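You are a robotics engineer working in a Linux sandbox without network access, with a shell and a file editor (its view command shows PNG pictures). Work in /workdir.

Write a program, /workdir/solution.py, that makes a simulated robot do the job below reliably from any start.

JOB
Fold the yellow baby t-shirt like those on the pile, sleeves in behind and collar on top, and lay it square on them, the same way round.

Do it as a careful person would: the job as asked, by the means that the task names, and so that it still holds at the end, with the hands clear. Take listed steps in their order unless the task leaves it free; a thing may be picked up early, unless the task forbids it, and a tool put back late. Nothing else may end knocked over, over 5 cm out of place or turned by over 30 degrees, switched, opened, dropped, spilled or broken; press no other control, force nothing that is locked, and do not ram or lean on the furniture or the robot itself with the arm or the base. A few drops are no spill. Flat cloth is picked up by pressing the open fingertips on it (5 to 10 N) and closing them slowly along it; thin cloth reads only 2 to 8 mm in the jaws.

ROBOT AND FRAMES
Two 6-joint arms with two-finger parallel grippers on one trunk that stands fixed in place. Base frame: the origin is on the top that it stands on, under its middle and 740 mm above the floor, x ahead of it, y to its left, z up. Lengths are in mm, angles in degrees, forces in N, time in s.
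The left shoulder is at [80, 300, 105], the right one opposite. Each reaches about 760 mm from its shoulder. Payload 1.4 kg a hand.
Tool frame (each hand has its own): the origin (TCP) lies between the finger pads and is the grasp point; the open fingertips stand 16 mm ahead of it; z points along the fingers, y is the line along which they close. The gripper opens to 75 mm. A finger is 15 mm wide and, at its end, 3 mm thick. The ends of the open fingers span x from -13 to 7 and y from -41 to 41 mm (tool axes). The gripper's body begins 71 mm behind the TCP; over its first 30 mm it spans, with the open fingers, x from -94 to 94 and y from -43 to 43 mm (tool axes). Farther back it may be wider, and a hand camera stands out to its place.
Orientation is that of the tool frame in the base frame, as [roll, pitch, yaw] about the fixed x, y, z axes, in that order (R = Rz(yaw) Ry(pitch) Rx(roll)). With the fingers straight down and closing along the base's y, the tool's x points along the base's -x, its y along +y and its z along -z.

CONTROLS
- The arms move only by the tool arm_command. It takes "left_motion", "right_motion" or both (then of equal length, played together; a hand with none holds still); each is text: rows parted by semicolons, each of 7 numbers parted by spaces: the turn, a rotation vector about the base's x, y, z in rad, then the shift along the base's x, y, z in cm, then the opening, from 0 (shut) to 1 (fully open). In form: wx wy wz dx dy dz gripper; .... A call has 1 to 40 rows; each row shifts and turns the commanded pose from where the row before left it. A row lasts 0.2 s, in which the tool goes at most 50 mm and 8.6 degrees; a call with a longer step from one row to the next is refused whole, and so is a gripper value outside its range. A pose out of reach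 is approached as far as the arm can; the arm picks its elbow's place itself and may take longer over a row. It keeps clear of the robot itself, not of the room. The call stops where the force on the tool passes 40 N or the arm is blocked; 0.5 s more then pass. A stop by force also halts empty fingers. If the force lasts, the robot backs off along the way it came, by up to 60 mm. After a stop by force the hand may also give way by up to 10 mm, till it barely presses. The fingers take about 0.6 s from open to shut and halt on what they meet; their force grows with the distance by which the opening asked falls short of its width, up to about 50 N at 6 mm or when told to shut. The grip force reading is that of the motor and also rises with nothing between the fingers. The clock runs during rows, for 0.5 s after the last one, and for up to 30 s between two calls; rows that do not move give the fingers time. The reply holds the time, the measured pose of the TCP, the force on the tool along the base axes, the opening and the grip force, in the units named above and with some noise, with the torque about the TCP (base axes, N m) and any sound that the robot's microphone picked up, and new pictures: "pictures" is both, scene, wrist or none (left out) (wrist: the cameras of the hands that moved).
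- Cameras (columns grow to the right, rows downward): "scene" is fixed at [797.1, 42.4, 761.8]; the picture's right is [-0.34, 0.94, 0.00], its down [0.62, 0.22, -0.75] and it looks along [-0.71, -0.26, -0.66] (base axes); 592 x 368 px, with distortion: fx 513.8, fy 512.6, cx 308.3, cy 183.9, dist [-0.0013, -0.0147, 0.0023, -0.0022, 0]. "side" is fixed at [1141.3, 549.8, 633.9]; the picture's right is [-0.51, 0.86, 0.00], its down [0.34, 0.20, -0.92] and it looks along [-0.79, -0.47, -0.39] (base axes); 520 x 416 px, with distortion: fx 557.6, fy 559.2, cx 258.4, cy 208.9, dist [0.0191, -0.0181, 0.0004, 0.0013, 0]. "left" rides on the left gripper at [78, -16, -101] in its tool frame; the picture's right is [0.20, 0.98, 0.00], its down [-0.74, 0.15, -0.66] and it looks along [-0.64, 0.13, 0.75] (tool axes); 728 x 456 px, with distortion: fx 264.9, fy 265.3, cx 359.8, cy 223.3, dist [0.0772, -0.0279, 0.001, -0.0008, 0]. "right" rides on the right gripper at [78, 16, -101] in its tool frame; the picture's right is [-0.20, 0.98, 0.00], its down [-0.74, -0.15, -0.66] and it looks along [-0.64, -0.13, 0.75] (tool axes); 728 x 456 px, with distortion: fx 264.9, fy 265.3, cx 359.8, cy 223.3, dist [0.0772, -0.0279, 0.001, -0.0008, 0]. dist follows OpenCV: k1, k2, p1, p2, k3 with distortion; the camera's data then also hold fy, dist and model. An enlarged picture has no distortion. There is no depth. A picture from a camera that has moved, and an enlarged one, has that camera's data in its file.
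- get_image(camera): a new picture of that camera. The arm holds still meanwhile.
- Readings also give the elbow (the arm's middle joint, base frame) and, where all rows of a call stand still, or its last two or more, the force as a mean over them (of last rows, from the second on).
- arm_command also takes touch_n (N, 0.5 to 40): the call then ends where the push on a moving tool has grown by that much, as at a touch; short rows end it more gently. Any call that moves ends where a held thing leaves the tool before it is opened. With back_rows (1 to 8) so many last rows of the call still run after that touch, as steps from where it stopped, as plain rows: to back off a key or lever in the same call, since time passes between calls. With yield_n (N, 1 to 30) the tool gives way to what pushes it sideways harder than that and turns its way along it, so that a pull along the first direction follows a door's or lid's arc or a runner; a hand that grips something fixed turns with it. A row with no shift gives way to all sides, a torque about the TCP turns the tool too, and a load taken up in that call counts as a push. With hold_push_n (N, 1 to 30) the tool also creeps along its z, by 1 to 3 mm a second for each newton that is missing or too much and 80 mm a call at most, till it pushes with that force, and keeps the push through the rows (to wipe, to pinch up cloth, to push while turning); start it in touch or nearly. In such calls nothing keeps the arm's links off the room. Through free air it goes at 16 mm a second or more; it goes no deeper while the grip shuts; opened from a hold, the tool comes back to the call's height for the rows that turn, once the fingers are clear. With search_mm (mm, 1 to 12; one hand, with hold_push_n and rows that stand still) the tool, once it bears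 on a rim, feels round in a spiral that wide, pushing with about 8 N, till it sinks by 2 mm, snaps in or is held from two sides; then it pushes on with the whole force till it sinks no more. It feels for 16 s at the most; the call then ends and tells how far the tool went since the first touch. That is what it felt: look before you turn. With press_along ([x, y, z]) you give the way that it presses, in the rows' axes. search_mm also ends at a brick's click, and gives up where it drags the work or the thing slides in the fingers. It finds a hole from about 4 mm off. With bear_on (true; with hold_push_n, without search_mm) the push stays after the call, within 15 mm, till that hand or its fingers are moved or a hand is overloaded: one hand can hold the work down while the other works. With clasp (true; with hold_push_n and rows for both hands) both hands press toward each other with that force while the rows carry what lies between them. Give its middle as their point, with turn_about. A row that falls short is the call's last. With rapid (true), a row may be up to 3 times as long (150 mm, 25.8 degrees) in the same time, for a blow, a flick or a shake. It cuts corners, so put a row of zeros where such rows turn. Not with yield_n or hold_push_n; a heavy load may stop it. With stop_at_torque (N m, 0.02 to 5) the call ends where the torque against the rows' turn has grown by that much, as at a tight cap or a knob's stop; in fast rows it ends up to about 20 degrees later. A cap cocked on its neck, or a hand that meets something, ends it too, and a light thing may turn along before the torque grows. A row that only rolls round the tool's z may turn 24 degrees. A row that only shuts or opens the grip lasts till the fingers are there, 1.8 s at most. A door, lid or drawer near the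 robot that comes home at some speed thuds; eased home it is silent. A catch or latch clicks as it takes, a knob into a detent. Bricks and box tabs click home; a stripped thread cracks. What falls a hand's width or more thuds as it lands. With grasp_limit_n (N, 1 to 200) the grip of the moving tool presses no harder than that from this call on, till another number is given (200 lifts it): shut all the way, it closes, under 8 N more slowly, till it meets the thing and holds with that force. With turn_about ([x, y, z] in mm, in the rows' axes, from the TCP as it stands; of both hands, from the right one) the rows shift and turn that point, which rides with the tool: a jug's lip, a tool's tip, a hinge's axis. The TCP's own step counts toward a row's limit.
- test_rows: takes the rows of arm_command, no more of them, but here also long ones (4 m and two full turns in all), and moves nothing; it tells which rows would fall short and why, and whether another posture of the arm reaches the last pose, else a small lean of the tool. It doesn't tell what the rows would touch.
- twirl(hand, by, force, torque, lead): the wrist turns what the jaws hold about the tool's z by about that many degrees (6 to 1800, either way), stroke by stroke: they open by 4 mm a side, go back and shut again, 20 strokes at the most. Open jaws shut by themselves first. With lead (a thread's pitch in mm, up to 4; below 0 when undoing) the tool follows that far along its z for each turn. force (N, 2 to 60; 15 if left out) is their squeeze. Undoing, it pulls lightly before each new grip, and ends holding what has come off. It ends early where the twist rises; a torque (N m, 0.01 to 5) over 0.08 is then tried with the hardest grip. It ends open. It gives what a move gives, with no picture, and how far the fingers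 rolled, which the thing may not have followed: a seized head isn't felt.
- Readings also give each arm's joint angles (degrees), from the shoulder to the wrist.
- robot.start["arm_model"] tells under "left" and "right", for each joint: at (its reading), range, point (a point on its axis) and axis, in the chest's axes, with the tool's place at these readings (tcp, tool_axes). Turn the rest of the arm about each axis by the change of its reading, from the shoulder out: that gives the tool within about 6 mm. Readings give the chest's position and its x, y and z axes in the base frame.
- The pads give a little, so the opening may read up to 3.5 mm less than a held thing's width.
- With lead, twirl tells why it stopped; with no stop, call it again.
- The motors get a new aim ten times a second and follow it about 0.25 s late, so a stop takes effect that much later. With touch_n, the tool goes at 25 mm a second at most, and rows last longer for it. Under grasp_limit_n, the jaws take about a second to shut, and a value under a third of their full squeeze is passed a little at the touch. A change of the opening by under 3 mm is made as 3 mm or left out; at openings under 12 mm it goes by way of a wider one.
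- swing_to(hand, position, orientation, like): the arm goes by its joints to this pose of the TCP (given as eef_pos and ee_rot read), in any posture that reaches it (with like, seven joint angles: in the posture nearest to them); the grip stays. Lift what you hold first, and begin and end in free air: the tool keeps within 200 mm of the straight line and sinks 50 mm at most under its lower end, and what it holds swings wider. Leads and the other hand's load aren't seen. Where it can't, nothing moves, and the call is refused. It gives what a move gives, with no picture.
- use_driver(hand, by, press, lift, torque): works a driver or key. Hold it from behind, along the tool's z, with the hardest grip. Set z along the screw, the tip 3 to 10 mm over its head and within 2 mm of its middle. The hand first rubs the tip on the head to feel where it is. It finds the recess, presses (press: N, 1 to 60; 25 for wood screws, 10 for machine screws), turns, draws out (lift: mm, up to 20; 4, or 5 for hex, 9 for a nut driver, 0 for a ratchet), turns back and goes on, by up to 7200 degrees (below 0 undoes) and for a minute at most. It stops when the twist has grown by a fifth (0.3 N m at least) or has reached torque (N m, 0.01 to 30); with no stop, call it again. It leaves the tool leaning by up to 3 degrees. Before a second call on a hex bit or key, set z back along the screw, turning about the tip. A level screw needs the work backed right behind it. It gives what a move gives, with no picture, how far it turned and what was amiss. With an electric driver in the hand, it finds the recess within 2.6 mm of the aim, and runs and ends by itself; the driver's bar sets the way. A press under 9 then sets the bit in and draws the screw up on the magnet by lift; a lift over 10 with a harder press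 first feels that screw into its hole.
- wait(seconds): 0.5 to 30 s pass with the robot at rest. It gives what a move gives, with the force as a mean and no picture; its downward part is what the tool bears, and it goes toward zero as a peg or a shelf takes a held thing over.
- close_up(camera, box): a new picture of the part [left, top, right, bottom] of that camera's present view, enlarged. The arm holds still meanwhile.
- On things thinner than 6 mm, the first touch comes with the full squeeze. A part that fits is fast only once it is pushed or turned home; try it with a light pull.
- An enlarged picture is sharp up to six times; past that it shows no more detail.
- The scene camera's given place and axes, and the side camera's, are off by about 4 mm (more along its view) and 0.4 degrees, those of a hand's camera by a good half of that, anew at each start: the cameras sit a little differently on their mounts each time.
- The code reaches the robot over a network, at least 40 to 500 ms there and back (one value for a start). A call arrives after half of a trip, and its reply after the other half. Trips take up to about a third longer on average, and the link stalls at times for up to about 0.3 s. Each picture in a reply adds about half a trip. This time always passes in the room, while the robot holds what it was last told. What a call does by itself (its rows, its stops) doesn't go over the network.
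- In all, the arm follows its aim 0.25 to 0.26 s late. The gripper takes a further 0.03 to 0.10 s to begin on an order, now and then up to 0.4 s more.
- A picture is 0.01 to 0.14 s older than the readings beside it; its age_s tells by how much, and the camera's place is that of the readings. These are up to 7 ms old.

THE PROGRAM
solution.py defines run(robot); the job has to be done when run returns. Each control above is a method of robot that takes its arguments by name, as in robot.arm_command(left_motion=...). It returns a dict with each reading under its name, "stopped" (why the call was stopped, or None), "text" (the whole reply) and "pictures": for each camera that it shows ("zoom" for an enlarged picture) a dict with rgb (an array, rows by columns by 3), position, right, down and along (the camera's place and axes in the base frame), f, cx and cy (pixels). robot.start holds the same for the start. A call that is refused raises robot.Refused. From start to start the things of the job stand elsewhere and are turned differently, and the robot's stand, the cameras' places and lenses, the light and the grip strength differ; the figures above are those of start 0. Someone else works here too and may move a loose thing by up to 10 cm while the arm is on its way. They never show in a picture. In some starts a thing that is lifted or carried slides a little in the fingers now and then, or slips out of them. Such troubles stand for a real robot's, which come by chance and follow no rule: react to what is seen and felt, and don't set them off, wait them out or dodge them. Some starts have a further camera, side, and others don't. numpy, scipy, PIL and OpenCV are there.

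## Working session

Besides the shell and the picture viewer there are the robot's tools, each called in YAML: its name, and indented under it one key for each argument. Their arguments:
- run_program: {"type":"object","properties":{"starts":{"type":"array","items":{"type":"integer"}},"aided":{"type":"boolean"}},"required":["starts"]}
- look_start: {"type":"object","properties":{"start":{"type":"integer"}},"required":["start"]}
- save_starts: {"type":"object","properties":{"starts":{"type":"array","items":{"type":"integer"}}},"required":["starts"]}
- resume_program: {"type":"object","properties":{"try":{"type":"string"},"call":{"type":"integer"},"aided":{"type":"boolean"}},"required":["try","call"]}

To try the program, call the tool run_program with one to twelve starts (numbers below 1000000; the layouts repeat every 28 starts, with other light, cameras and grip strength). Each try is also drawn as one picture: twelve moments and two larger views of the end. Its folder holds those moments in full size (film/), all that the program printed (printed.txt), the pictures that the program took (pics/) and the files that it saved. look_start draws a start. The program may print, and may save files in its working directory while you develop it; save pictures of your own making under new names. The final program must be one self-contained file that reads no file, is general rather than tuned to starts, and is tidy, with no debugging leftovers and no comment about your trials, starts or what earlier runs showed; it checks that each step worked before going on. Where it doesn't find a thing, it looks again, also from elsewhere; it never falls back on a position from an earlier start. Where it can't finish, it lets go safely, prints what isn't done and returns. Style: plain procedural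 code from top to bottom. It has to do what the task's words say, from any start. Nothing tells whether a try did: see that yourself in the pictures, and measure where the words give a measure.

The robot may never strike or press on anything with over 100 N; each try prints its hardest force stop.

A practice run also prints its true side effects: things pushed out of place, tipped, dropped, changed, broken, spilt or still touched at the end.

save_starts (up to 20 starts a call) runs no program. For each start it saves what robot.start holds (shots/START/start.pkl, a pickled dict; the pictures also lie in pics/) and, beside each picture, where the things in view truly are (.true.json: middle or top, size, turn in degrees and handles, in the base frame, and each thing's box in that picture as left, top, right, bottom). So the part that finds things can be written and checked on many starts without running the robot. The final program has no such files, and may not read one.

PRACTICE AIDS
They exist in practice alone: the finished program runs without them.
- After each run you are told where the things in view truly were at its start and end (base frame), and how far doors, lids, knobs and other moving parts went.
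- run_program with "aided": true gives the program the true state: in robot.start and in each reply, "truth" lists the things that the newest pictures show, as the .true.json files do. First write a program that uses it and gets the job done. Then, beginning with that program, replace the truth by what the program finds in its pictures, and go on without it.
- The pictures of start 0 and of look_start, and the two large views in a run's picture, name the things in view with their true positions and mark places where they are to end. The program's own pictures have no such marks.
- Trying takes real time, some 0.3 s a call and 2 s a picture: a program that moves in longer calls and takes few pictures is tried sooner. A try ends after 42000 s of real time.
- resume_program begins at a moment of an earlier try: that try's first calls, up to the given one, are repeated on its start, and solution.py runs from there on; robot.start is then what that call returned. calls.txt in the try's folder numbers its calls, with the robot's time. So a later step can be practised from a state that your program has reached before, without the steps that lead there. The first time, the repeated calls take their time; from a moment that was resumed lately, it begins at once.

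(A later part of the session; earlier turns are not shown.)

```bash
cd /workdir && cat src/kin.py src/vis.py src/dbg.py src/main0.py
```

```text
"""Folds the yellow baby t-shirt and lays it on the pile."""
import itertools
from functools import partial

import cv2
import numpy as np
from scipy import ndimage
from scipy.interpolate import CubicHermiteSpline
from scipy.linalg import block_diag
from scipy.optimize import least_squares, minimize
from scipy.spatial.transform import Rotation

HANDS = ("left", "right")
SIDE = {"left": 1.0, "right": -1.0}
OTHER = {"left": "right", "right": "left"}
UP = np.array([0.0, 0.0, 1.0])
CORNER = np.array([-60.0, -740.0])  # cell (0, 0) of the table's map; a cell is 1 mm, rows run along x
CELLS = (700, 1200)
state = {}


class Failed(Exception):
    """The job cannot be finished."""


# ---------------------------------------------------------------- geometry

def rot(axis, degrees):
    angle = np.radians(degrees)
    i = "xyz".index(axis)
    j, k = (i + 1) % 3, (i + 2) % 3
    matrix = np.zeros(np.shape(angle) + (3, 3))
    matrix[..., i, i] = 1.0
    matrix[..., j, j] = matrix[..., k, k] = np.cos(angle)
    matrix[..., k, j], matrix[..., j, k] = np.sin(angle), -np.sin(angle)
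    return matrix


def length(v):
    return np.linalg.norm(v, axis=-1)


def unit(v):
    return np.asarray(v, float) / np.maximum(length(v), 1e-9)[..., None]


def heading(v):
    return np.degrees(np.arctan2(np.asarray(v)[..., 1], np.asarray(v)[..., 0]))


def toward(degrees):
    return np.stack([np.cos(np.radians(degrees)), np.sin(np.radians(degrees))], -1)


def wrap(degrees):
    return (degrees + 180.0) % 360.0 - 180.0


def at(xy, z):
    return np.array([xy[0], xy[1], z], float)


def turn_between(a, b):
    return Rotation.from_matrix(b @ a.T).as_rotvec()


def frame_at(origin, degrees):
    """A level frame: its origin, and its two axes as rows."""
    return np.asarray(origin, float), toward(np.array([degrees, degrees + 90.0]))


def out_of(frame, points):
    return frame[0] + np.asarray(points, float) @ frame[1]


def into(frame, points):
    return (np.asarray(points, float) - frame[0]) @ frame[1].T


# ---------------------------------------------------------------- the arms

UPPER_ARM, FOREARM, WRIST, HAND = 264.0, 252.2, 73.3, np.array([42.5, 0.0, 167.2])
JOINT_LOW = np.array([-145.0, -85.0, 8.0, -72.0, -85.0, -115.0])
JOINT_HIGH = np.array([145.0, 115.0, 158.0, 99.5, 85.0, 115.0])
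FINGERTIPS = np.array([-3.0, 0.0, 16.0])  # the middle between them, in the tool's frame
HAND_BALLS = np.array([(-14, 0, -11, 14), (-52, 38, -70, 12), (-52, -38, -70, 12), (-88, 42, -100, 14), (-90, -36, -78, 14),
                       (-80, 0, -88, 18), (-4, 34, -62, 12), (-4, -34, -62, 12), (88, -20, -112, 19), (35, -12, -112, 12),
                       (-45, 0, -95, 40), (-45, 0, -150, 37), (-47, 0, -195, 37)], float)
MAST = np.linspace([0.0, 0.0, 20.0], [0.0, 0.0, 740.0], 19), np.r_[68.0, 52.0, np.full(17, 27.0)]
THINGS_HEIGHT = 48.0
FARTHEST = 575.0  # unless the table is seen to end, a wall may stand beyond this
# How an arm and its camera differ from what the readings tell, and the usual sizes of these errors.
JOINT_OFFSETS, FOOT_SHIFT, CAMERA_TURN, CAMERA_SHIFT = slice(0, 6), slice(6, 9), slice(9, 12), slice(12, 15)
USUAL_ERRORS = np.array([0.5, 1.0, 1.0, 4.0, 2.0, 4.0, 15.0, 5.0, 5.0, 0.3, 0.3, 0.3, 3.0, 3.0, 3.0])


def arm_base(hand):
    return np.array([60.0, 300.0 * SIDE[hand], 105.0]) + state["errors"][hand][FOOT_SHIFT]


def bearing(hand, point):
    return heading(np.asarray(point)[..., :2] - arm_base(hand)[:2])


def tool_axes(yaw, tilt=(0.0, 0.0)):
    """Fingers down and turned by yaw, then tilted toward the level vector tilt by its length in degrees."""
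    way = heading(tilt)
    return rot("z", way) @ rot("y", -length(tilt)) @ rot("z", yaw - way) @ np.diag([-1.0, 1.0, -1.0])


def joints_for(hand, p, axes):
    """Joint angles (between the links) of poses, and their margins to the limits in degrees."""
    c = p - axes @ HAND - arm_base(hand)
    azimuth = heading(c)
    local = rot("z", -azimuth) @ axes
    sideways = np.degrees(np.arcsin(np.clip(local[..., 1, 2], -1, 1)))
    pitch = np.degrees(np.arctan2(local[..., 0, 2], local[..., 2, 2])) % 360.0
    roll = heading((rot("x", sideways) @ rot("y", -pitch) @ local)[..., 0])
    r = length(c[..., :2]) - 20.0 - WRIST * np.sin(np.radians(pitch))
    z = c[..., 2] - WRIST * np.cos(np.radians(pitch))
    span = np.hypot(r, z)
    bend = np.arccos(np.clip((span ** 2 - UPPER_ARM ** 2 - FOREARM ** 2) / (2 * UPPER_ARM * FOREARM), -1, 1))
    shoulder = np.degrees(np.arctan2(r, z) - np.arctan2(FOREARM * np.sin(bend), UPPER_ARM + FOREARM * np.cos(bend)))
    bend = np.degrees(bend)
    q = np.stack([azimuth, shoulder, bend, pitch - shoulder - bend, sideways, roll], -1)
    read = q - state["errors"][hand][JOINT_OFFSETS]
    spare = (UPPER_ARM + FOREARM - span[..., None]) / 2.0 - 4.0
    return q, np.concatenate([np.minimum(read - JOINT_LOW, JOINT_HIGH - read), spare], -1)


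def arm_points(hand, q):
    """Shoulder, elbow, wrist, hand's root and TCP, and the tool's axes, at these joint angles."""
    plane, pitches = rot("z", q[..., 0]), np.cumsum(q[..., 1:4], -1)
    points = [arm_base(hand) + plane[..., 0] * 20.0]
    for i, link in enumerate((UPPER_ARM, FOREARM, WRIST)):
        points.append(points[-1] + link * (plane @ rot("y", pitches[..., i]))[..., 2])
    axes = plane @ rot("y", pitches[..., 2]) @ rot("x", -q[..., 4]) @ rot("z", q[..., 5])
    return np.stack(points + [points[-1] + axes @ HAND], -2), axes


def arm_balls(hand, q):
    """Centres and radii of balls that cover an arm: 9 up to the elbow, 8 from there to the wrist, then the hand's."""
    points, axes = arm_points(hand, q)
    shoulder, elbow, wrist, root, tcp = np.moveaxis(points, -2, 0)
    plane = rot("z", q[..., 0])
    foot = np.broadcast_to(arm_base(hand) - 90.0 * UP, shoulder.shape)
    bracket = wrist - 240.0 * (plane @ rot("y", q[..., 1:3].sum(-1) + 13.0))[..., 2]
    motor = root - 72.0 * (plane @ rot("y", q[..., 1:4].sum(-1)))[..., 0]
    links = [np.linspace(a, b, count, axis=-2) for a, b, count in (
        (foot, (foot + shoulder) / 2, 2), (shoulder, elbow, 7), (bracket, wrist, 7), (motor, motor, 1))]
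    own = tcp[..., None, :] + (HAND_BALLS[:, :3] * [1.0, SIDE[hand], 1.0]) @ np.swapaxes(axes, -1, -2)
    radii = np.r_[45.0, 48.0, 60.0, np.full(5, 44.0), 58.0, 56.0, np.full(5, 42.0), 52.0, 46.0, HAND_BALLS[:, 3]]
    return np.concatenate(links + [own], -2), radii


def gaps(a, b):
    """How far each ball of a is from the nearest one of b."""
    squares = (a[0] ** 2).sum(-1)[..., None] + (b[0] ** 2).sum(-1)[..., None, :] - 2.0 * a[0] @ np.swapaxes(b[0], -1, -2)
    return (np.sqrt(np.abs(squares)) - b[1]).min(-1) - a[1]


def clear_of_things(points):
    """How far these points are from the pile and the basket."""
    level = ndimage.map_coordinates(state["clear"], np.moveaxis(points[..., :2] - CORNER, -1, 0), order=1, mode="nearest")
    return np.hypot(level, np.maximum(points[..., 2] - THINGS_HEIGHT, 0.0))


def room_for(hand, p, axes):
    """How freely the arm holds these poses (its joints' margins, its gaps to itself and to the room), and its balls."""
    q, margins = joints_for(hand, p, axes)
    centres, radii = arm_balls(hand, q)
    own = gaps((centres[..., 17:, :], radii[17:]), (centres[..., :7, :], radii[:7])).min(-1)
    mast = gaps((centres[..., 8:, :], radii[8:]), MAST).min(-1)
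    body = centres[..., 18:, :]
    table = (np.min([body[..., 2], state["farthest"] - body[..., 0], clear_of_things(body)], 0) - radii[18:]).min(-1)
    return np.concatenate([margins, np.stack([own - 10.0, mast, table], -1) / 2.0 - 5.0], -1), (centres, radii)


def tcp_for(tips, axes, opening=0.0):
    """The TCP that puts the fingertips' middle over these points, and the lowest tip at their height."""
    p = tips - axes @ FINGERTIPS
    p[..., 2] += 10.0 * np.abs(axes[..., 2, 0]) + (opening / 2.0 + 2.0) * np.abs(axes[..., 2, 1])
    return p

# ---------------------------------------------------------------- cameras

def camera_from(picture, hand=None, reply=None):
    """A picture with its camera's data; a hand's camera is put where the calibrated arm holds it."""
    left, _, right = np.linalg.svd(np.array([picture["right"], picture["down"], picture["along"]], float))
    f = float(picture["f"])
    camera = dict(rgb=picture["rgb"], position=np.array(picture["position"], float), axes=left @ right, hand=hand,
                  lens=np.array([[f, 0, picture["cx"]], [0, picture.get("fy", f), picture["cy"]], [0, 0, 1.0]]),
                  dist=np.array(picture.get("dist", np.zeros(5)), float))
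    if hand:
        p, axes = reading(hand, reply)
        true_p, true_axes = pose(hand, reply)
        errors = state["errors"][hand]
        turn = true_axes @ Rotation.from_rotvec(errors[CAMERA_TURN], degrees=True).as_matrix() @ axes.T
        camera.update(position=true_p + true_axes @ (axes.T @ (camera["position"] - p) + errors[CAMERA_SHIFT]),
                      axes=camera["axes"] @ turn.T, tool=(true_p, true_axes), opening=(reply or state["last"])[hand + "_width"])
    return camera


def look(name):
    return camera_from(state["robot"].get_image(camera=name)["pictures"][name], name if name in HANDS else None)


def project(camera, points):
    local = (np.asarray(points, float) - camera["position"]) @ camera["axes"].T
    depth = np.maximum(local[..., 2], 1e-3)
    x, y = local[..., 0] / depth, local[..., 1] / depth
    k1, k2, p1, p2 = camera["dist"][:4]
    r2 = x * x + y * y
    scale = 1 + k1 * r2 + k2 * r2 * r2
    lens = camera["lens"]
    u = lens[0, 0] * (x * scale + 2 * p1 * x * y + p2 * (r2 + 2 * x * x)) + lens[0, 2]
    v = lens[1, 1] * (y * scale + p1 * (r2 + 2 * y * y) + 2 * p2 * x * y) + lens[1, 2]
    return np.where(((depth > 1) & (r2 < 3.0))[..., None], np.stack([u, v], -1), -1e4)


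def rays(camera, pixels):
    flat = cv2.undistortPointsIter(np.asarray(pixels, float).reshape(-1, 1, 2), camera["lens"], camera["dist"],
                                   None, None, (cv2.TERM_CRITERIA_COUNT, 30, 0)).reshape(-1, 2)
    ways = np.c_[flat, np.ones(len(flat))] @ camera["axes"]
    return ways / np.linalg.norm(ways, axis=1, keepdims=True)


def own_hand_mask(camera):
    """The pixels in which a hand's camera sees its own gripper."""
    mask = np.zeros(camera["rgb"].shape[:2], np.uint8)
    if camera["hand"]:
        p, axes = camera["tool"]
        half = camera["opening"] / 2.0
        parts = [[(x, y, -62.0) for x in (-90.0, 4.0) for y in (-56.0 - half / 3, 56.0 + half / 3)]
                 + [(x, y, -90.0) for x in (-20.0, 2.0) for y in (-50.0, 50.0)]]
        for side in (-1.0, 1.0):
            parts.append([(x, side * (half + y), z) for x, y, z in
                          ((9, -1, 18), (9, 4, 18), (-14, -1, 18), (-14, 4, 18), (10, -1, -55), (10, 32, -55),
                           (-60, -1, -70), (-60, 32, -70), (10, 9, -8))])
        for part in parts:
            pixels = project(camera, p + np.array(part) @ axes.T)
            cv2.fillConvexPoly(mask, cv2.convexHull(pixels[pixels[:, 0] > -5e3].astype(np.int32)), 1)
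    return mask > 0


def cameras_in(reply):
    return [camera_from(picture, name if name in HANDS else None, reply) for name, picture in reply["pictures"].items()]


def views_from(goals, opening=0.0):
    """The hands' pictures at these joint angles. At rest in free air the readings also refine the commanded poses."""
    swing(goals, opening, rest=2, pictures="wrist")
    for hand, (p, axes) in state["aim"].items():
        state["aim"][hand] = p - lag(hand) / 2, Rotation.from_rotvec(turn_between(axes, reading(hand)[1]) / 2).as_matrix() @ axes
    return cameras_in(state["last"])


def disc(radius):
    return cv2.getStructuringElement(cv2.MORPH_ELLIPSE, (2 * radius + 1, 2 * radius + 1))


# ---------------------------------------------------------------- calibration on the holes in the arms' base plates

HOLES = np.array([[(60.0 + x, middle + y, 2.0) for x in (-20, 20) for y in (-20, 20)] for middle in (-370, -230, 230, 370)])
PLATE_VIEWS = np.array([(20, -14, 105, 84, -31, -63), (10, 13, 78, 91, -41, -76), (11, -20, 115, 83, 34, 73),
                        (-35, 2, 96, 87, -40, 19), (-41, -9, 89, 81, -4, 25), (-60, -30, 102, 61, -23, 35),
                        (-69, -33, 117, 44, 4, 43), (-55, -12, 108, 84, 38, 75), (-70, -24, 97, 90, 2, 95),
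                        (-65, -19, 39, 92, 7, 65)], float)


def holes_in(camera, square):
    """The pixels of a square of four bright holes, or None."""
    corner = square.mean(0) - [85.0, 85.0, 0.0]
    pixels = project(camera, corner + np.stack(np.indices((171, 171, 1)), -1)[:, :, 0]).astype(np.float32)
    light = np.log(camera["rgb"].mean(2, dtype=np.float32) + 5.0)
    light = cv2.GaussianBlur(cv2.remap(light, pixels, None, cv2.INTER_LINEAR, borderValue=9.0), (0, 0), 1.2)
    contrast = light - cv2.dilate(light, disc(7) - np.pad(disc(6), 1))
    dots = []
    for i, j in np.argwhere(((contrast > 0.06) & (light == cv2.dilate(light, disc(4))))[4:-4, 4:-4]):
        dot = np.maximum(light[i:i + 9, j:j + 9] - (light - 0.6 * contrast)[i + 4, j + 4], 0.0)
        dots.append(corner + at(np.add(ndimage.center_of_mass(dot), (i, j)), 0.0))
    dots = np.array(dots)
    for dot in dots:
        found = dots[length((square - square[0] + dot)[:, None] - dots).argmin(1)]
        if length(found - found.mean(0) - square + square.mean(0)).max() < 5.0:
            return project(camera, found)
    return None


def calibrate():
    """Finds each arm's errors; tells whether they explain the pictures."""
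    replies = []
    for q in PLATE_VIEWS:
        views_from({hand: q * [SIDE[hand], 1, 1, 1, SIDE[hand], SIDE[hand]] for hand in HANDS})
        replies.append(state["last"])

    def misses(shares, hand, seen):
        state["errors"][hand] = shares * USUAL_ERRORS
        return np.concatenate([(project(camera_from(reply["pictures"][hand], hand, reply), square) - pixels).ravel() / 0.7
                               for reply, square, pixels in seen] + [shares])

    good = True
    for hand in HANDS:
        for tolerance in (4.0, 1.5):
            seen = [(reply, square, holes_in(camera_from(reply["pictures"][hand], hand, reply), square))
                    for reply in replies for square in HOLES]
            seen = [sight for sight in seen if sight[2] is not None]
            fit = least_squares(misses, state["errors"][hand] / USUAL_ERRORS, args=(hand, seen), loss="soft_l1", f_scale=tolerance)
            left = misses(fit.x, hand, seen)
        say("calibrated", hand, len(seen), np.median(np.abs(left)), np.abs(left).max(), state["errors"][hand].round(2).tolist())
        good &= len(seen) >= 4 and np.median(np.abs(left)) < 1.5
    return good

import time, pickle, json, traceback
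np.set_printoptions(precision=0, suppress=True, linewidth=200)
T0 = time.time()
def say(*a):
    if a == ('',): return
    with open('log.txt', 'a') as f: print(*[round(float(x), 2) if isinstance(x, (float, np.floating)) else x for x in a], file=f)
def log(rows, options, r):
    s = ' | '.join('%s %s lag%s F%s w%.1f/%d' % (h[0], np.round(pose(h)[0] + pose(h)[1] @ FINGERTIPS).astype(int), np.round(lag(h)).astype(int), np.round(r[h + '_wrist_force']).astype(int), width(h), r[h + '_grip_force']) for h in rows)
    keys = tuple(k + ':' for k in r if 'reach' not in k and 'sound' not in k) + ('left joints allow', 'right joints allow')
    extra = [l for l in r['text'].split('\n') if l.strip() and not l.startswith(keys)]
    say('  t%.1f real%.0f n%d %s %s %s' % (r['time_s'], time.time() - T0, len(next(iter(rows.values()))), s, 'PUSH' * ('hold_push_n' in options), ('!! ' + ' '.join(extra)[:300]) * bool(extra)))
    note(r)
def note(r):
    for t in r.get('truth', []) or []:
        if t['name'] == 'baby t-shirt': state['truth'] = t
def note_why(*a): state['why'] = state.get('why', [])[-30:] + [a]
def why():
    for w in state.pop('why', []): say('WHY', *w)
def merged(cameras):
    out = np.zeros(CELLS + (3,))
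    for c in cameras[::-1]:
        rgb, seen = top_view(c); out[seen] = rgb[seen]
    out[(state['clear'] > 1) & (state['clear'] < 2.5)] = (0, 2, 2)
    return out
def shown(rgb, mask=None, marks=()):
    im = np.clip(rgb * 125, 0, 255).astype(np.uint8).copy()
    if mask is not None: im[mask & ~grown(mask, -1)] = (255, 0, 255)
    for k, m in enumerate(marks):
        c = cell(m); cv2.circle(im, (int(c[1]), int(c[0])), 5, [(255, 0, 0), (0, 0, 255), (0, 255, 0), (0, 255, 255), (255, 255, 255), (0, 0, 0)][k % 6], -1)
    (x0, y0), (x1, y1) = cell([60, -440]), cell([540, 240])
    return im[x0:x1, y0:y1][::-1, ::-1]
def keep_views(tag, cameras, **more):
    n = state['kept'] = state.get('kept', 0) + (tag != 'held'); name = 'top%02d_%s' % (n, tag) if tag != 'held' else 'held%02d_%04d' % (n, state['last']['time_s'])
    pickle.dump(dict(cameras=cameras, state={k: v for k, v in state.items() if k not in ('robot', 'last', 'why', 'cameras', 'clear')}, taken=np.packbits(state['clear'] < 1), time=state['last']['time_s'], **more), open(name + '.pkl', 'wb'))
    return name
LIMIT = 3000
def keep_cameras(cameras):
    state['cameras'] = cameras
    if time.time() - T0 > LIMIT: raise Failed('practice time is up')
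def keep(plan, mask):
    tag = [f.name for f in traceback.extract_stack() if f.name not in ('keep', 'approach', 'grab', 'lay', '<listcomp>')][-1] if plan else 'end'; jobs = [plan['jobs'][h] for h in HANDS if h in plan['jobs']] if plan else []
    name = keep_views(tag, state['cameras'], plan=plan)
    cv2.imwrite(name + '.png', shown(merged(state['cameras']), mask, [j['spot'] for j in jobs] + [j['end'] for j in jobs])[:, :, ::-1])
    t = state.get('truth')
    say('KEPT', name, 't', state['last']['time_s'], 'area', int(mask.sum()), 'cost', plan and round(plan['cost']), t and [np.round(t[k]).astype(int).tolist() for k in ('own_corners', 'neck', 'top_z')] or '')
def zoom(point, size, cam='side'):
    if cam not in state['robot'].start['pictures'] and state['robot'].start['time_s'] < 1: cam = 'scene'
    c = look(cam); u, v = project(c, point); r = size / 2 * c['lens'][0, 0] / length(point - c['position']); h, w = c['rgb'].shape[:2]
    u, v = np.clip(u, r * 1.25, w - r * 1.25), np.clip(v, r, h - r)
    return state['robot'].close_up(camera=cam, box=[int(u - r * 1.25), int(v - r), int(u + r * 1.25), int(v + r)])


def run(robot):
    begin(robot)
    try:
        if not (calibrate() or calibrate()):
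            raise Failed("the hands' cameras cannot be calibrated on the arms' base plates")
        find_table()
        while True:
            packet = fold(*flatten())
            if packet and stack(*packet):
                print("The t-shirt lies folded on the pile.")
                break
    except Failed as failure:
        for hand in filter(holds, HANDS):
            let_go([hand])
        print("Not done:", failure)
    say("END", state["steps"], int(time.time() - T0))
```

```bash
cd /workdir && cat src/top.py src/fit.py
```

```text
# ---------------------------------------------------------------- the table seen from above

def cell(xy):
    return tuple(np.clip(np.round(np.asarray(xy)[..., :2] - CORNER).astype(int), 0, np.array(CELLS) - 1).T)


def points_of(mask):
    return np.argwhere(mask) + CORNER


def grown(mask, radius):
    change = cv2.dilate if radius > 0 else cv2.erode
    return change(mask.astype(np.uint8), disc(abs(radius))) > 0


def distance_to(mask):
    return cv2.distanceTransform((~mask).astype(np.uint8), cv2.DIST_L2, 5).clip(0.0, 999.0).astype(float)


def largest(mask):
    labels, count = ndimage.label(mask)
    return labels == 1 + np.argmax(np.bincount(labels.ravel())[1:]) if count else mask


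def robot_mask(camera):
    """The pixels in which the arms or the mast may hide the table."""
    mask = own_hand_mask(camera).astype(np.uint8)
    groups = [(np.linspace([0, 0, 20], [0, 0, 800], 40), np.r_[48, 45, 42, 35, np.full(36, 26.0)])]
    for hand in HANDS:
        centres, radii = arm_balls(hand, joints(hand))
        count = 15 if hand == camera["hand"] else None
        groups.append((centres[:count], np.clip(radii[:count], 26.0, 44.0)))
    around = np.array([toward(a) for a in range(0, 360, 30)])
    for centres, radii in groups:
        for centre, radius in zip(centres, radii):
            way = unit(centre - camera["position"])
            across = unit(np.cross(way, [0.3, 0.5, 0.8]))
            rim = project(camera, centre + radius * around @ np.array([across, np.cross(way, across)]))
            if (rim[:, 0] > -5e3).all():
                cv2.fillConvexPoly(mask, rim.astype(np.int32), 1)
    return mask > 0


def top_view(camera, height=6.0):
    """The picture drawn onto a level plane, its colours as multiples of the table's grey, and what is seen of it."""
    if "hidden" not in camera:
        camera["hidden"] = robot_mask(camera)
    grid = np.stack([*np.meshgrid(CORNER[0] + np.arange(0, CELLS[0], 4) + 1.5, CORNER[1] + np.arange(0, CELLS[1], 4) + 1.5,
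                                  indexing="ij"), np.full((CELLS[0] // 4, CELLS[1] // 4), height)], -1)
    pixels = project(camera, grid).astype(np.float32)
    pixels = np.nan_to_num(cv2.resize(np.where(pixels < -5e3, np.nan, pixels), CELLS[::-1]), nan=-1e4)
    rgb = cv2.remap(camera["rgb"], pixels, None, cv2.INTER_LINEAR).astype(np.float32) + 1.0
    clear = np.pad(~camera["hidden"][3:-3, 3:-3], 3).astype(np.uint8)
    seen = cv2.remap(clear, pixels, None, cv2.INTER_NEAREST) > 0
    if "grey" not in camera:
        (x0, y0), (x1, y1) = cell([100, -600]), cell([400, 450])
        sample = rgb[x0:x1:4, y0:y1:4][seen[x0:x1:4, y0:y1:4]]
        known = state["grey"].get(camera["hand"], np.full(3, 128.0))
        warmth = np.log(sample[:, 1] / sample[:, 2] * known[2] / known[1])
        if camera["hand"] not in state["grey"] and len(sample):
            warmth -= np.percentile(warmth, 15)
        table = sample[(np.abs(warmth) < 0.07) & (sample[:, 0] > 0.55 * known[0])]
        camera["grey"] = np.median(table[table[:, 0] < 1.3 * np.percentile(table[:, 0], 15)], axis=0) if len(table) > 500 else known
    return rgb / camera["grey"], seen


def is_yellow(rgb):
    return (rgb[..., 1] > 1.52 * rgb[..., 2]) & (rgb[..., 0] > 1.05 * rgb[..., 1]) & (rgb[..., 0] > 0.12)


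def cloth_in(camera, height):
    """The shirt's cells in a camera's top view, with its print, and the cells that the camera sees."""
    rgb, seen = top_view(camera, height)
    yellow = is_yellow(rgb) & seen
    between = distance_to(distance_to(yellow) > 30.0) > 30.0
    return ndimage.binary_fill_holes(grown(grown(yellow | (between & (rgb[..., 0] > 1.3)), 3), -3)) & seen, seen


def has_moved(mask, cameras, height):
    """Whether the cameras see the shirt clearly beside the place that mask gives."""
    views = [cloth_in(camera, height) for camera in cameras]
    votes = sum(2.0 * cloth - seen for cloth, seen in views)[::3, ::3].astype(np.float32)
    misfit = votes.clip(0.0).sum() - cv2.matchTemplate(np.pad(votes, 40), mask[::3, ::3].astype(np.float32), cv2.TM_CCORR)
    say("  gone", 3 * (np.array(np.unravel_index(misfit.argmin(), misfit.shape)) - 40), int(misfit.min()), int(misfit[39:42, 39:42].min()))
    return misfit.min() < 0.6 * misfit[39:42, 39:42].min() - 60.0


def shirt_mask(cameras, height=8.0):
    """Where the shirt is in all cameras that see the place; the first two give its outline."""
    some, every = np.zeros(CELLS, bool), np.ones(CELLS, bool)
    for i, camera in enumerate(cameras):
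        cloth, seen = cloth_in(camera, height)
        some |= cloth
        every &= (cloth if i < 2 else grown(cloth, 4)) | ~seen
    return ndimage.binary_fill_holes(largest(grown(grown(some & every, -2), 2)))


# ---------------------------------------------------------------- shapes

# The flat t-shirt as (u, v): u runs from the hem to the collar, v from the middle to the side.
SHIRT_LENGTH, HALF_WIDTH = 325.0, 122.0
SIDES = (1.0, -1.0)
PILE_HEIGHT = 40.0
CLEAR_COLLAR = 0.72


def box(frame, u, v):
    """The cells between these limits of a frame's two coordinates."""
    corners = out_of(frame, [(u[0], v[0]), (u[1], v[0]), (u[1], v[1]), (u[0], v[1])]) - CORNER
    return cv2.fillConvexPoly(np.zeros(CELLS, np.uint8), np.round(8 * corners[:, ::-1]).astype(np.int32), 1, shift=3) > 0


def extent(mask, frame, axis, place):
    """The least and the greatest coordinate of the mask along one axis of the frame, at this place on the other."""
    points = into(frame, points_of(mask))
    off = np.abs(points[:, 1 - axis] - place)
    return np.percentile(points[off < off.min() + 5.0, axis], [0.3, 99.7])


def edge_at(mask, frame, u, side):
    return (side * extent(mask, frame, 1, u)).max()


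def corners_of(mask):
    """The outline's corners on the table, counter-clockwise: (point, direction into the cloth, angle)."""
    rim = max(cv2.findContours(mask.astype(np.uint8), cv2.RETR_EXTERNAL, cv2.CHAIN_APPROX_NONE)[0], key=len)
    rim = ndimage.gaussian_filter1d(rim[:, 0, ::-1] + CORNER, 2.0, axis=0, mode="wrap")
    before, after = unit(np.roll(rim, 40, 0) - rim), unit(np.roll(rim, -40, 0) - rim)
    angles = (heading(before) - heading(after)) % 360.0
    sharpest = (angles == ndimage.minimum_filter1d(angles, 61, mode="wrap")) & (angles < 150.0)
    return [(rim[i], unit(before[i] + after[i]), angles[i]) for i in np.flatnonzero(sharpest & (rim[:, 0] < state["edge"] + 8.0))]


def hem_in(mask, held):
    """The frame in the middle of an end that is as wide, straight and square as the hem, or None.

    An end between the places where the hands have let go needs to fit less well.
    """
    found = []
    for (a, _, one), (b, _, other) in itertools.permutations(corners_of(mask), 2):
        if abs(length(a - b) / 2 - HALF_WIDTH + 8.0) < 18.0 and max(abs(one - 93.0), abs(other - 93.0)) < 35.0:
            frame = frame_at((a + b) / 2, heading(b - a) + 90.0)
            bends = [extent(mask, frame, 0, v)[0] for v in (-75.0, -25.0, 25.0, 75.0)]
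            sides = [edge_at(mask, frame, u, side) - HALF_WIDTH + 4.0 for u in (35.0, 75.0) for side in SIDES]
            slope, start = np.polyfit((-75.0, -25.0, 25.0, 75.0), bends, 1)
            known = len(held) == 2 and length(np.mean(held, 0) - frame[0]) < 50.0
            found.append((max(np.abs(bends).max(), 0.7 * np.abs(sides).max()) - 8.0 * known,
                          frame_at(out_of(frame, (start, 0.0)), heading(frame[1][0]) - np.degrees(slope))))
    misfit, frame = min(found, key=lambda hem: hem[0], default=(np.inf, None))
    return frame if misfit < 20.0 and mask.sum() > 42000 else None


def is_face_up(cameras, mask, hem):
    """Whether the body shows its print or, with the shoulders turned over onto it, these show no front neckline."""
    if extent(mask, hem, 0, 0.0)[1] < SHIRT_LENGTH - 60.0:
        return collar_in(cameras[:2], mask, 15.0, heading(-hem[1][0]) + np.array([-20.0, 0.0, 20.0]))[1] < CLEAR_COLLAR
    rgb, seen = top_view(cameras[0])
    return (grown(mask, -3) & seen & ~is_yellow(rgb) & (rgb[..., 1] > 0.9)).sum() > 600


def table_edge(camera):
    """How far ahead the table's grey top ends."""
    rgb, seen = top_view(camera, 0.0)
    (x0, y0), (_, y1) = cell([350.0, -300.0]), cell([350.0, 40.0])
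    grey = np.abs(np.log(rgb[..., 0] / rgb[..., 2])) < 0.18
    bare = seen & ~is_yellow(rgb)
    other = (bare & ~grey)[x0:, y0:y1].sum(1) > (bare & grey)[x0:, y0:y1].sum(1) + 10
    return min(350.0 + np.argmax(np.r_[other, True]), FARTHEST)


def basket_cells(camera):
    """The cells within a bright rim that stands on the table."""
    rgb, seen = top_view(camera, 54.0)
    light = np.log(cv2.GaussianBlur(rgb[..., 0], (0, 0), 2.0))
    rim = (cv2.morphologyEx(light, cv2.MORPH_GRADIENT, disc(4)) > 0.18) & (light > 0.15)
    rim &= grown(seen, -6) & (distance_to(cloth_in(camera, 54.0)[0]) > 10.0)
    rim[cell([state["edge"] - 45.0, 0.0])[0]:] = False
    found = np.zeros(CELLS, bool)
    labels, count = ndimage.label(distance_to(rim) < 24.0)
    for label in range(1, count + 1):
        hull = cv2.convexHull(cv2.findNonZero((rim & (labels == label)).astype(np.uint8)))
        if cv2.contourArea(hull) > 6000:
            inside = cv2.fillConvexPoly(np.zeros(CELLS, np.uint8), hull, 1) > 0
            found |= inside & (1.015 < np.median(rgb[inside, 0] / rgb[inside, 1]) < 1.15)
    return found


def pile_cells(camera):
    """The cells of the pile's pale green top in a camera's view, and those in which it would show."""
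    rgb, seen = top_view(camera, PILE_HEIGHT - 12.0)
    red, green, blue = np.moveaxis(cv2.GaussianBlur(rgb, (0, 0), 1.5), -1, 0)
    seen = seen & ~grown(is_yellow(rgb), 5)
    return grown(grown((green > 1.04 * red) & (green > 1.04 * blue) & (green > 0.5) & seen, -3), 3), seen


def fitted_box(votes, size, frame, inertia=0.0):
    """The frame near this one in which a box of that size gathers the most votes; each mm or degree of change costs inertia."""
    def cost(x):
        return inertia * length(x - start) - votes[box(frame_at(x[:2], x[2]), *np.outer(size, (-0.5, 0.5)))].sum()

    start = np.r_[frame[0], heading(frame[1][0])]
    simplex = start + np.vstack([np.zeros(3), np.diag([15.0, 15.0, 5.0])])
    fit = minimize(cost, start, method="Nelder-Mead", options=dict(initial_simplex=simplex, xatol=0.3, fatol=10.0))
    return frame_at(fit.x[:2], fit.x[2])


def pile_in(camera):
    """The frame in the middle of the pile, pointing to its collar, and its length and width; None unless all of it shows."""
    found, seen = pile_cells(camera)
    found = ndimage.binary_fill_holes(largest(grown(grown(found, 6), -6)))
    if not 15000 < found.sum() < 36000 or (grown(found, 4) & ~seen).sum() > 300:
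        return None
    middle, _, turn = cv2.minAreaRect(points_of(found).astype(np.float32))
    light = cv2.GaussianBlur(np.log(top_view(camera, PILE_HEIGHT - 2.0)[0].sum(2)), (0, 0), 2.0)
    grooves = np.maximum(cv2.morphologyEx(light, cv2.MORPH_BLACKHAT, disc(11)) - 0.03, 1e-6) * grown(found, -12)
    collar = heading(ndimage.center_of_mass(grooves) + CORNER - middle)
    frame = frame_at(middle, turn + 90.0 * np.round(wrap(collar - turn) / 90.0))
    size = np.sqrt(12.0) * into(frame, points_of(found)).std(0)
    return fitted_box(2.0 * found - 1.0, size, frame), size


def arc(radius, facing, span):
    """A filter that averages over an arc about its middle."""
    kernel = np.zeros((121, 121), np.float32)
    np.add.at(kernel, tuple(np.round(60 + radius * toward(facing + np.linspace(-span, span, 200))).astype(int).T), 1 / 200)
    return kernel


def collar_in(cameras, mask, height, facings):
    """The frame in the middle of a front neckline within the mask, pointing away from the chest, and how clear it is."""
    (x0, y0), (x1, y1) = cell(points_of(mask).min(0) - 20.0), cell(points_of(mask).max(0) + 20.0)
    found = []
    for camera in cameras:
        rgb, seen = top_view(camera, height)
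        light = cv2.GaussianBlur(np.log(rgb[x0:x1, y0:y1, :2].sum(2)), (0, 0), 1.0)
        lines = np.clip(cv2.morphologyEx(light, cv2.MORPH_BLACKHAT, disc(5)) / 0.12, 0.0, 1.0) * (grown(mask, -2) & seen)[x0:x1, y0:y1]
        thick = cv2.GaussianBlur(cv2.dilate(lines, disc(1)), (0, 0), 1.0)
        for facing in facings:
            seam = arc(50.5, facing + 180.0, 80.0) + 0.4 * arc(38.5, facing + 180.0, 80.0) - arc(60.0, facing + 180.0, 80.0)
            score = cv2.filter2D(thick, -1, seam, borderType=cv2.BORDER_CONSTANT)
            found.append((frame_at(CORNER + (x0, y0) + np.unravel_index(score.argmax(), score.shape), facing), score.max()))
    return max(found, key=lambda collar: collar[1])
```

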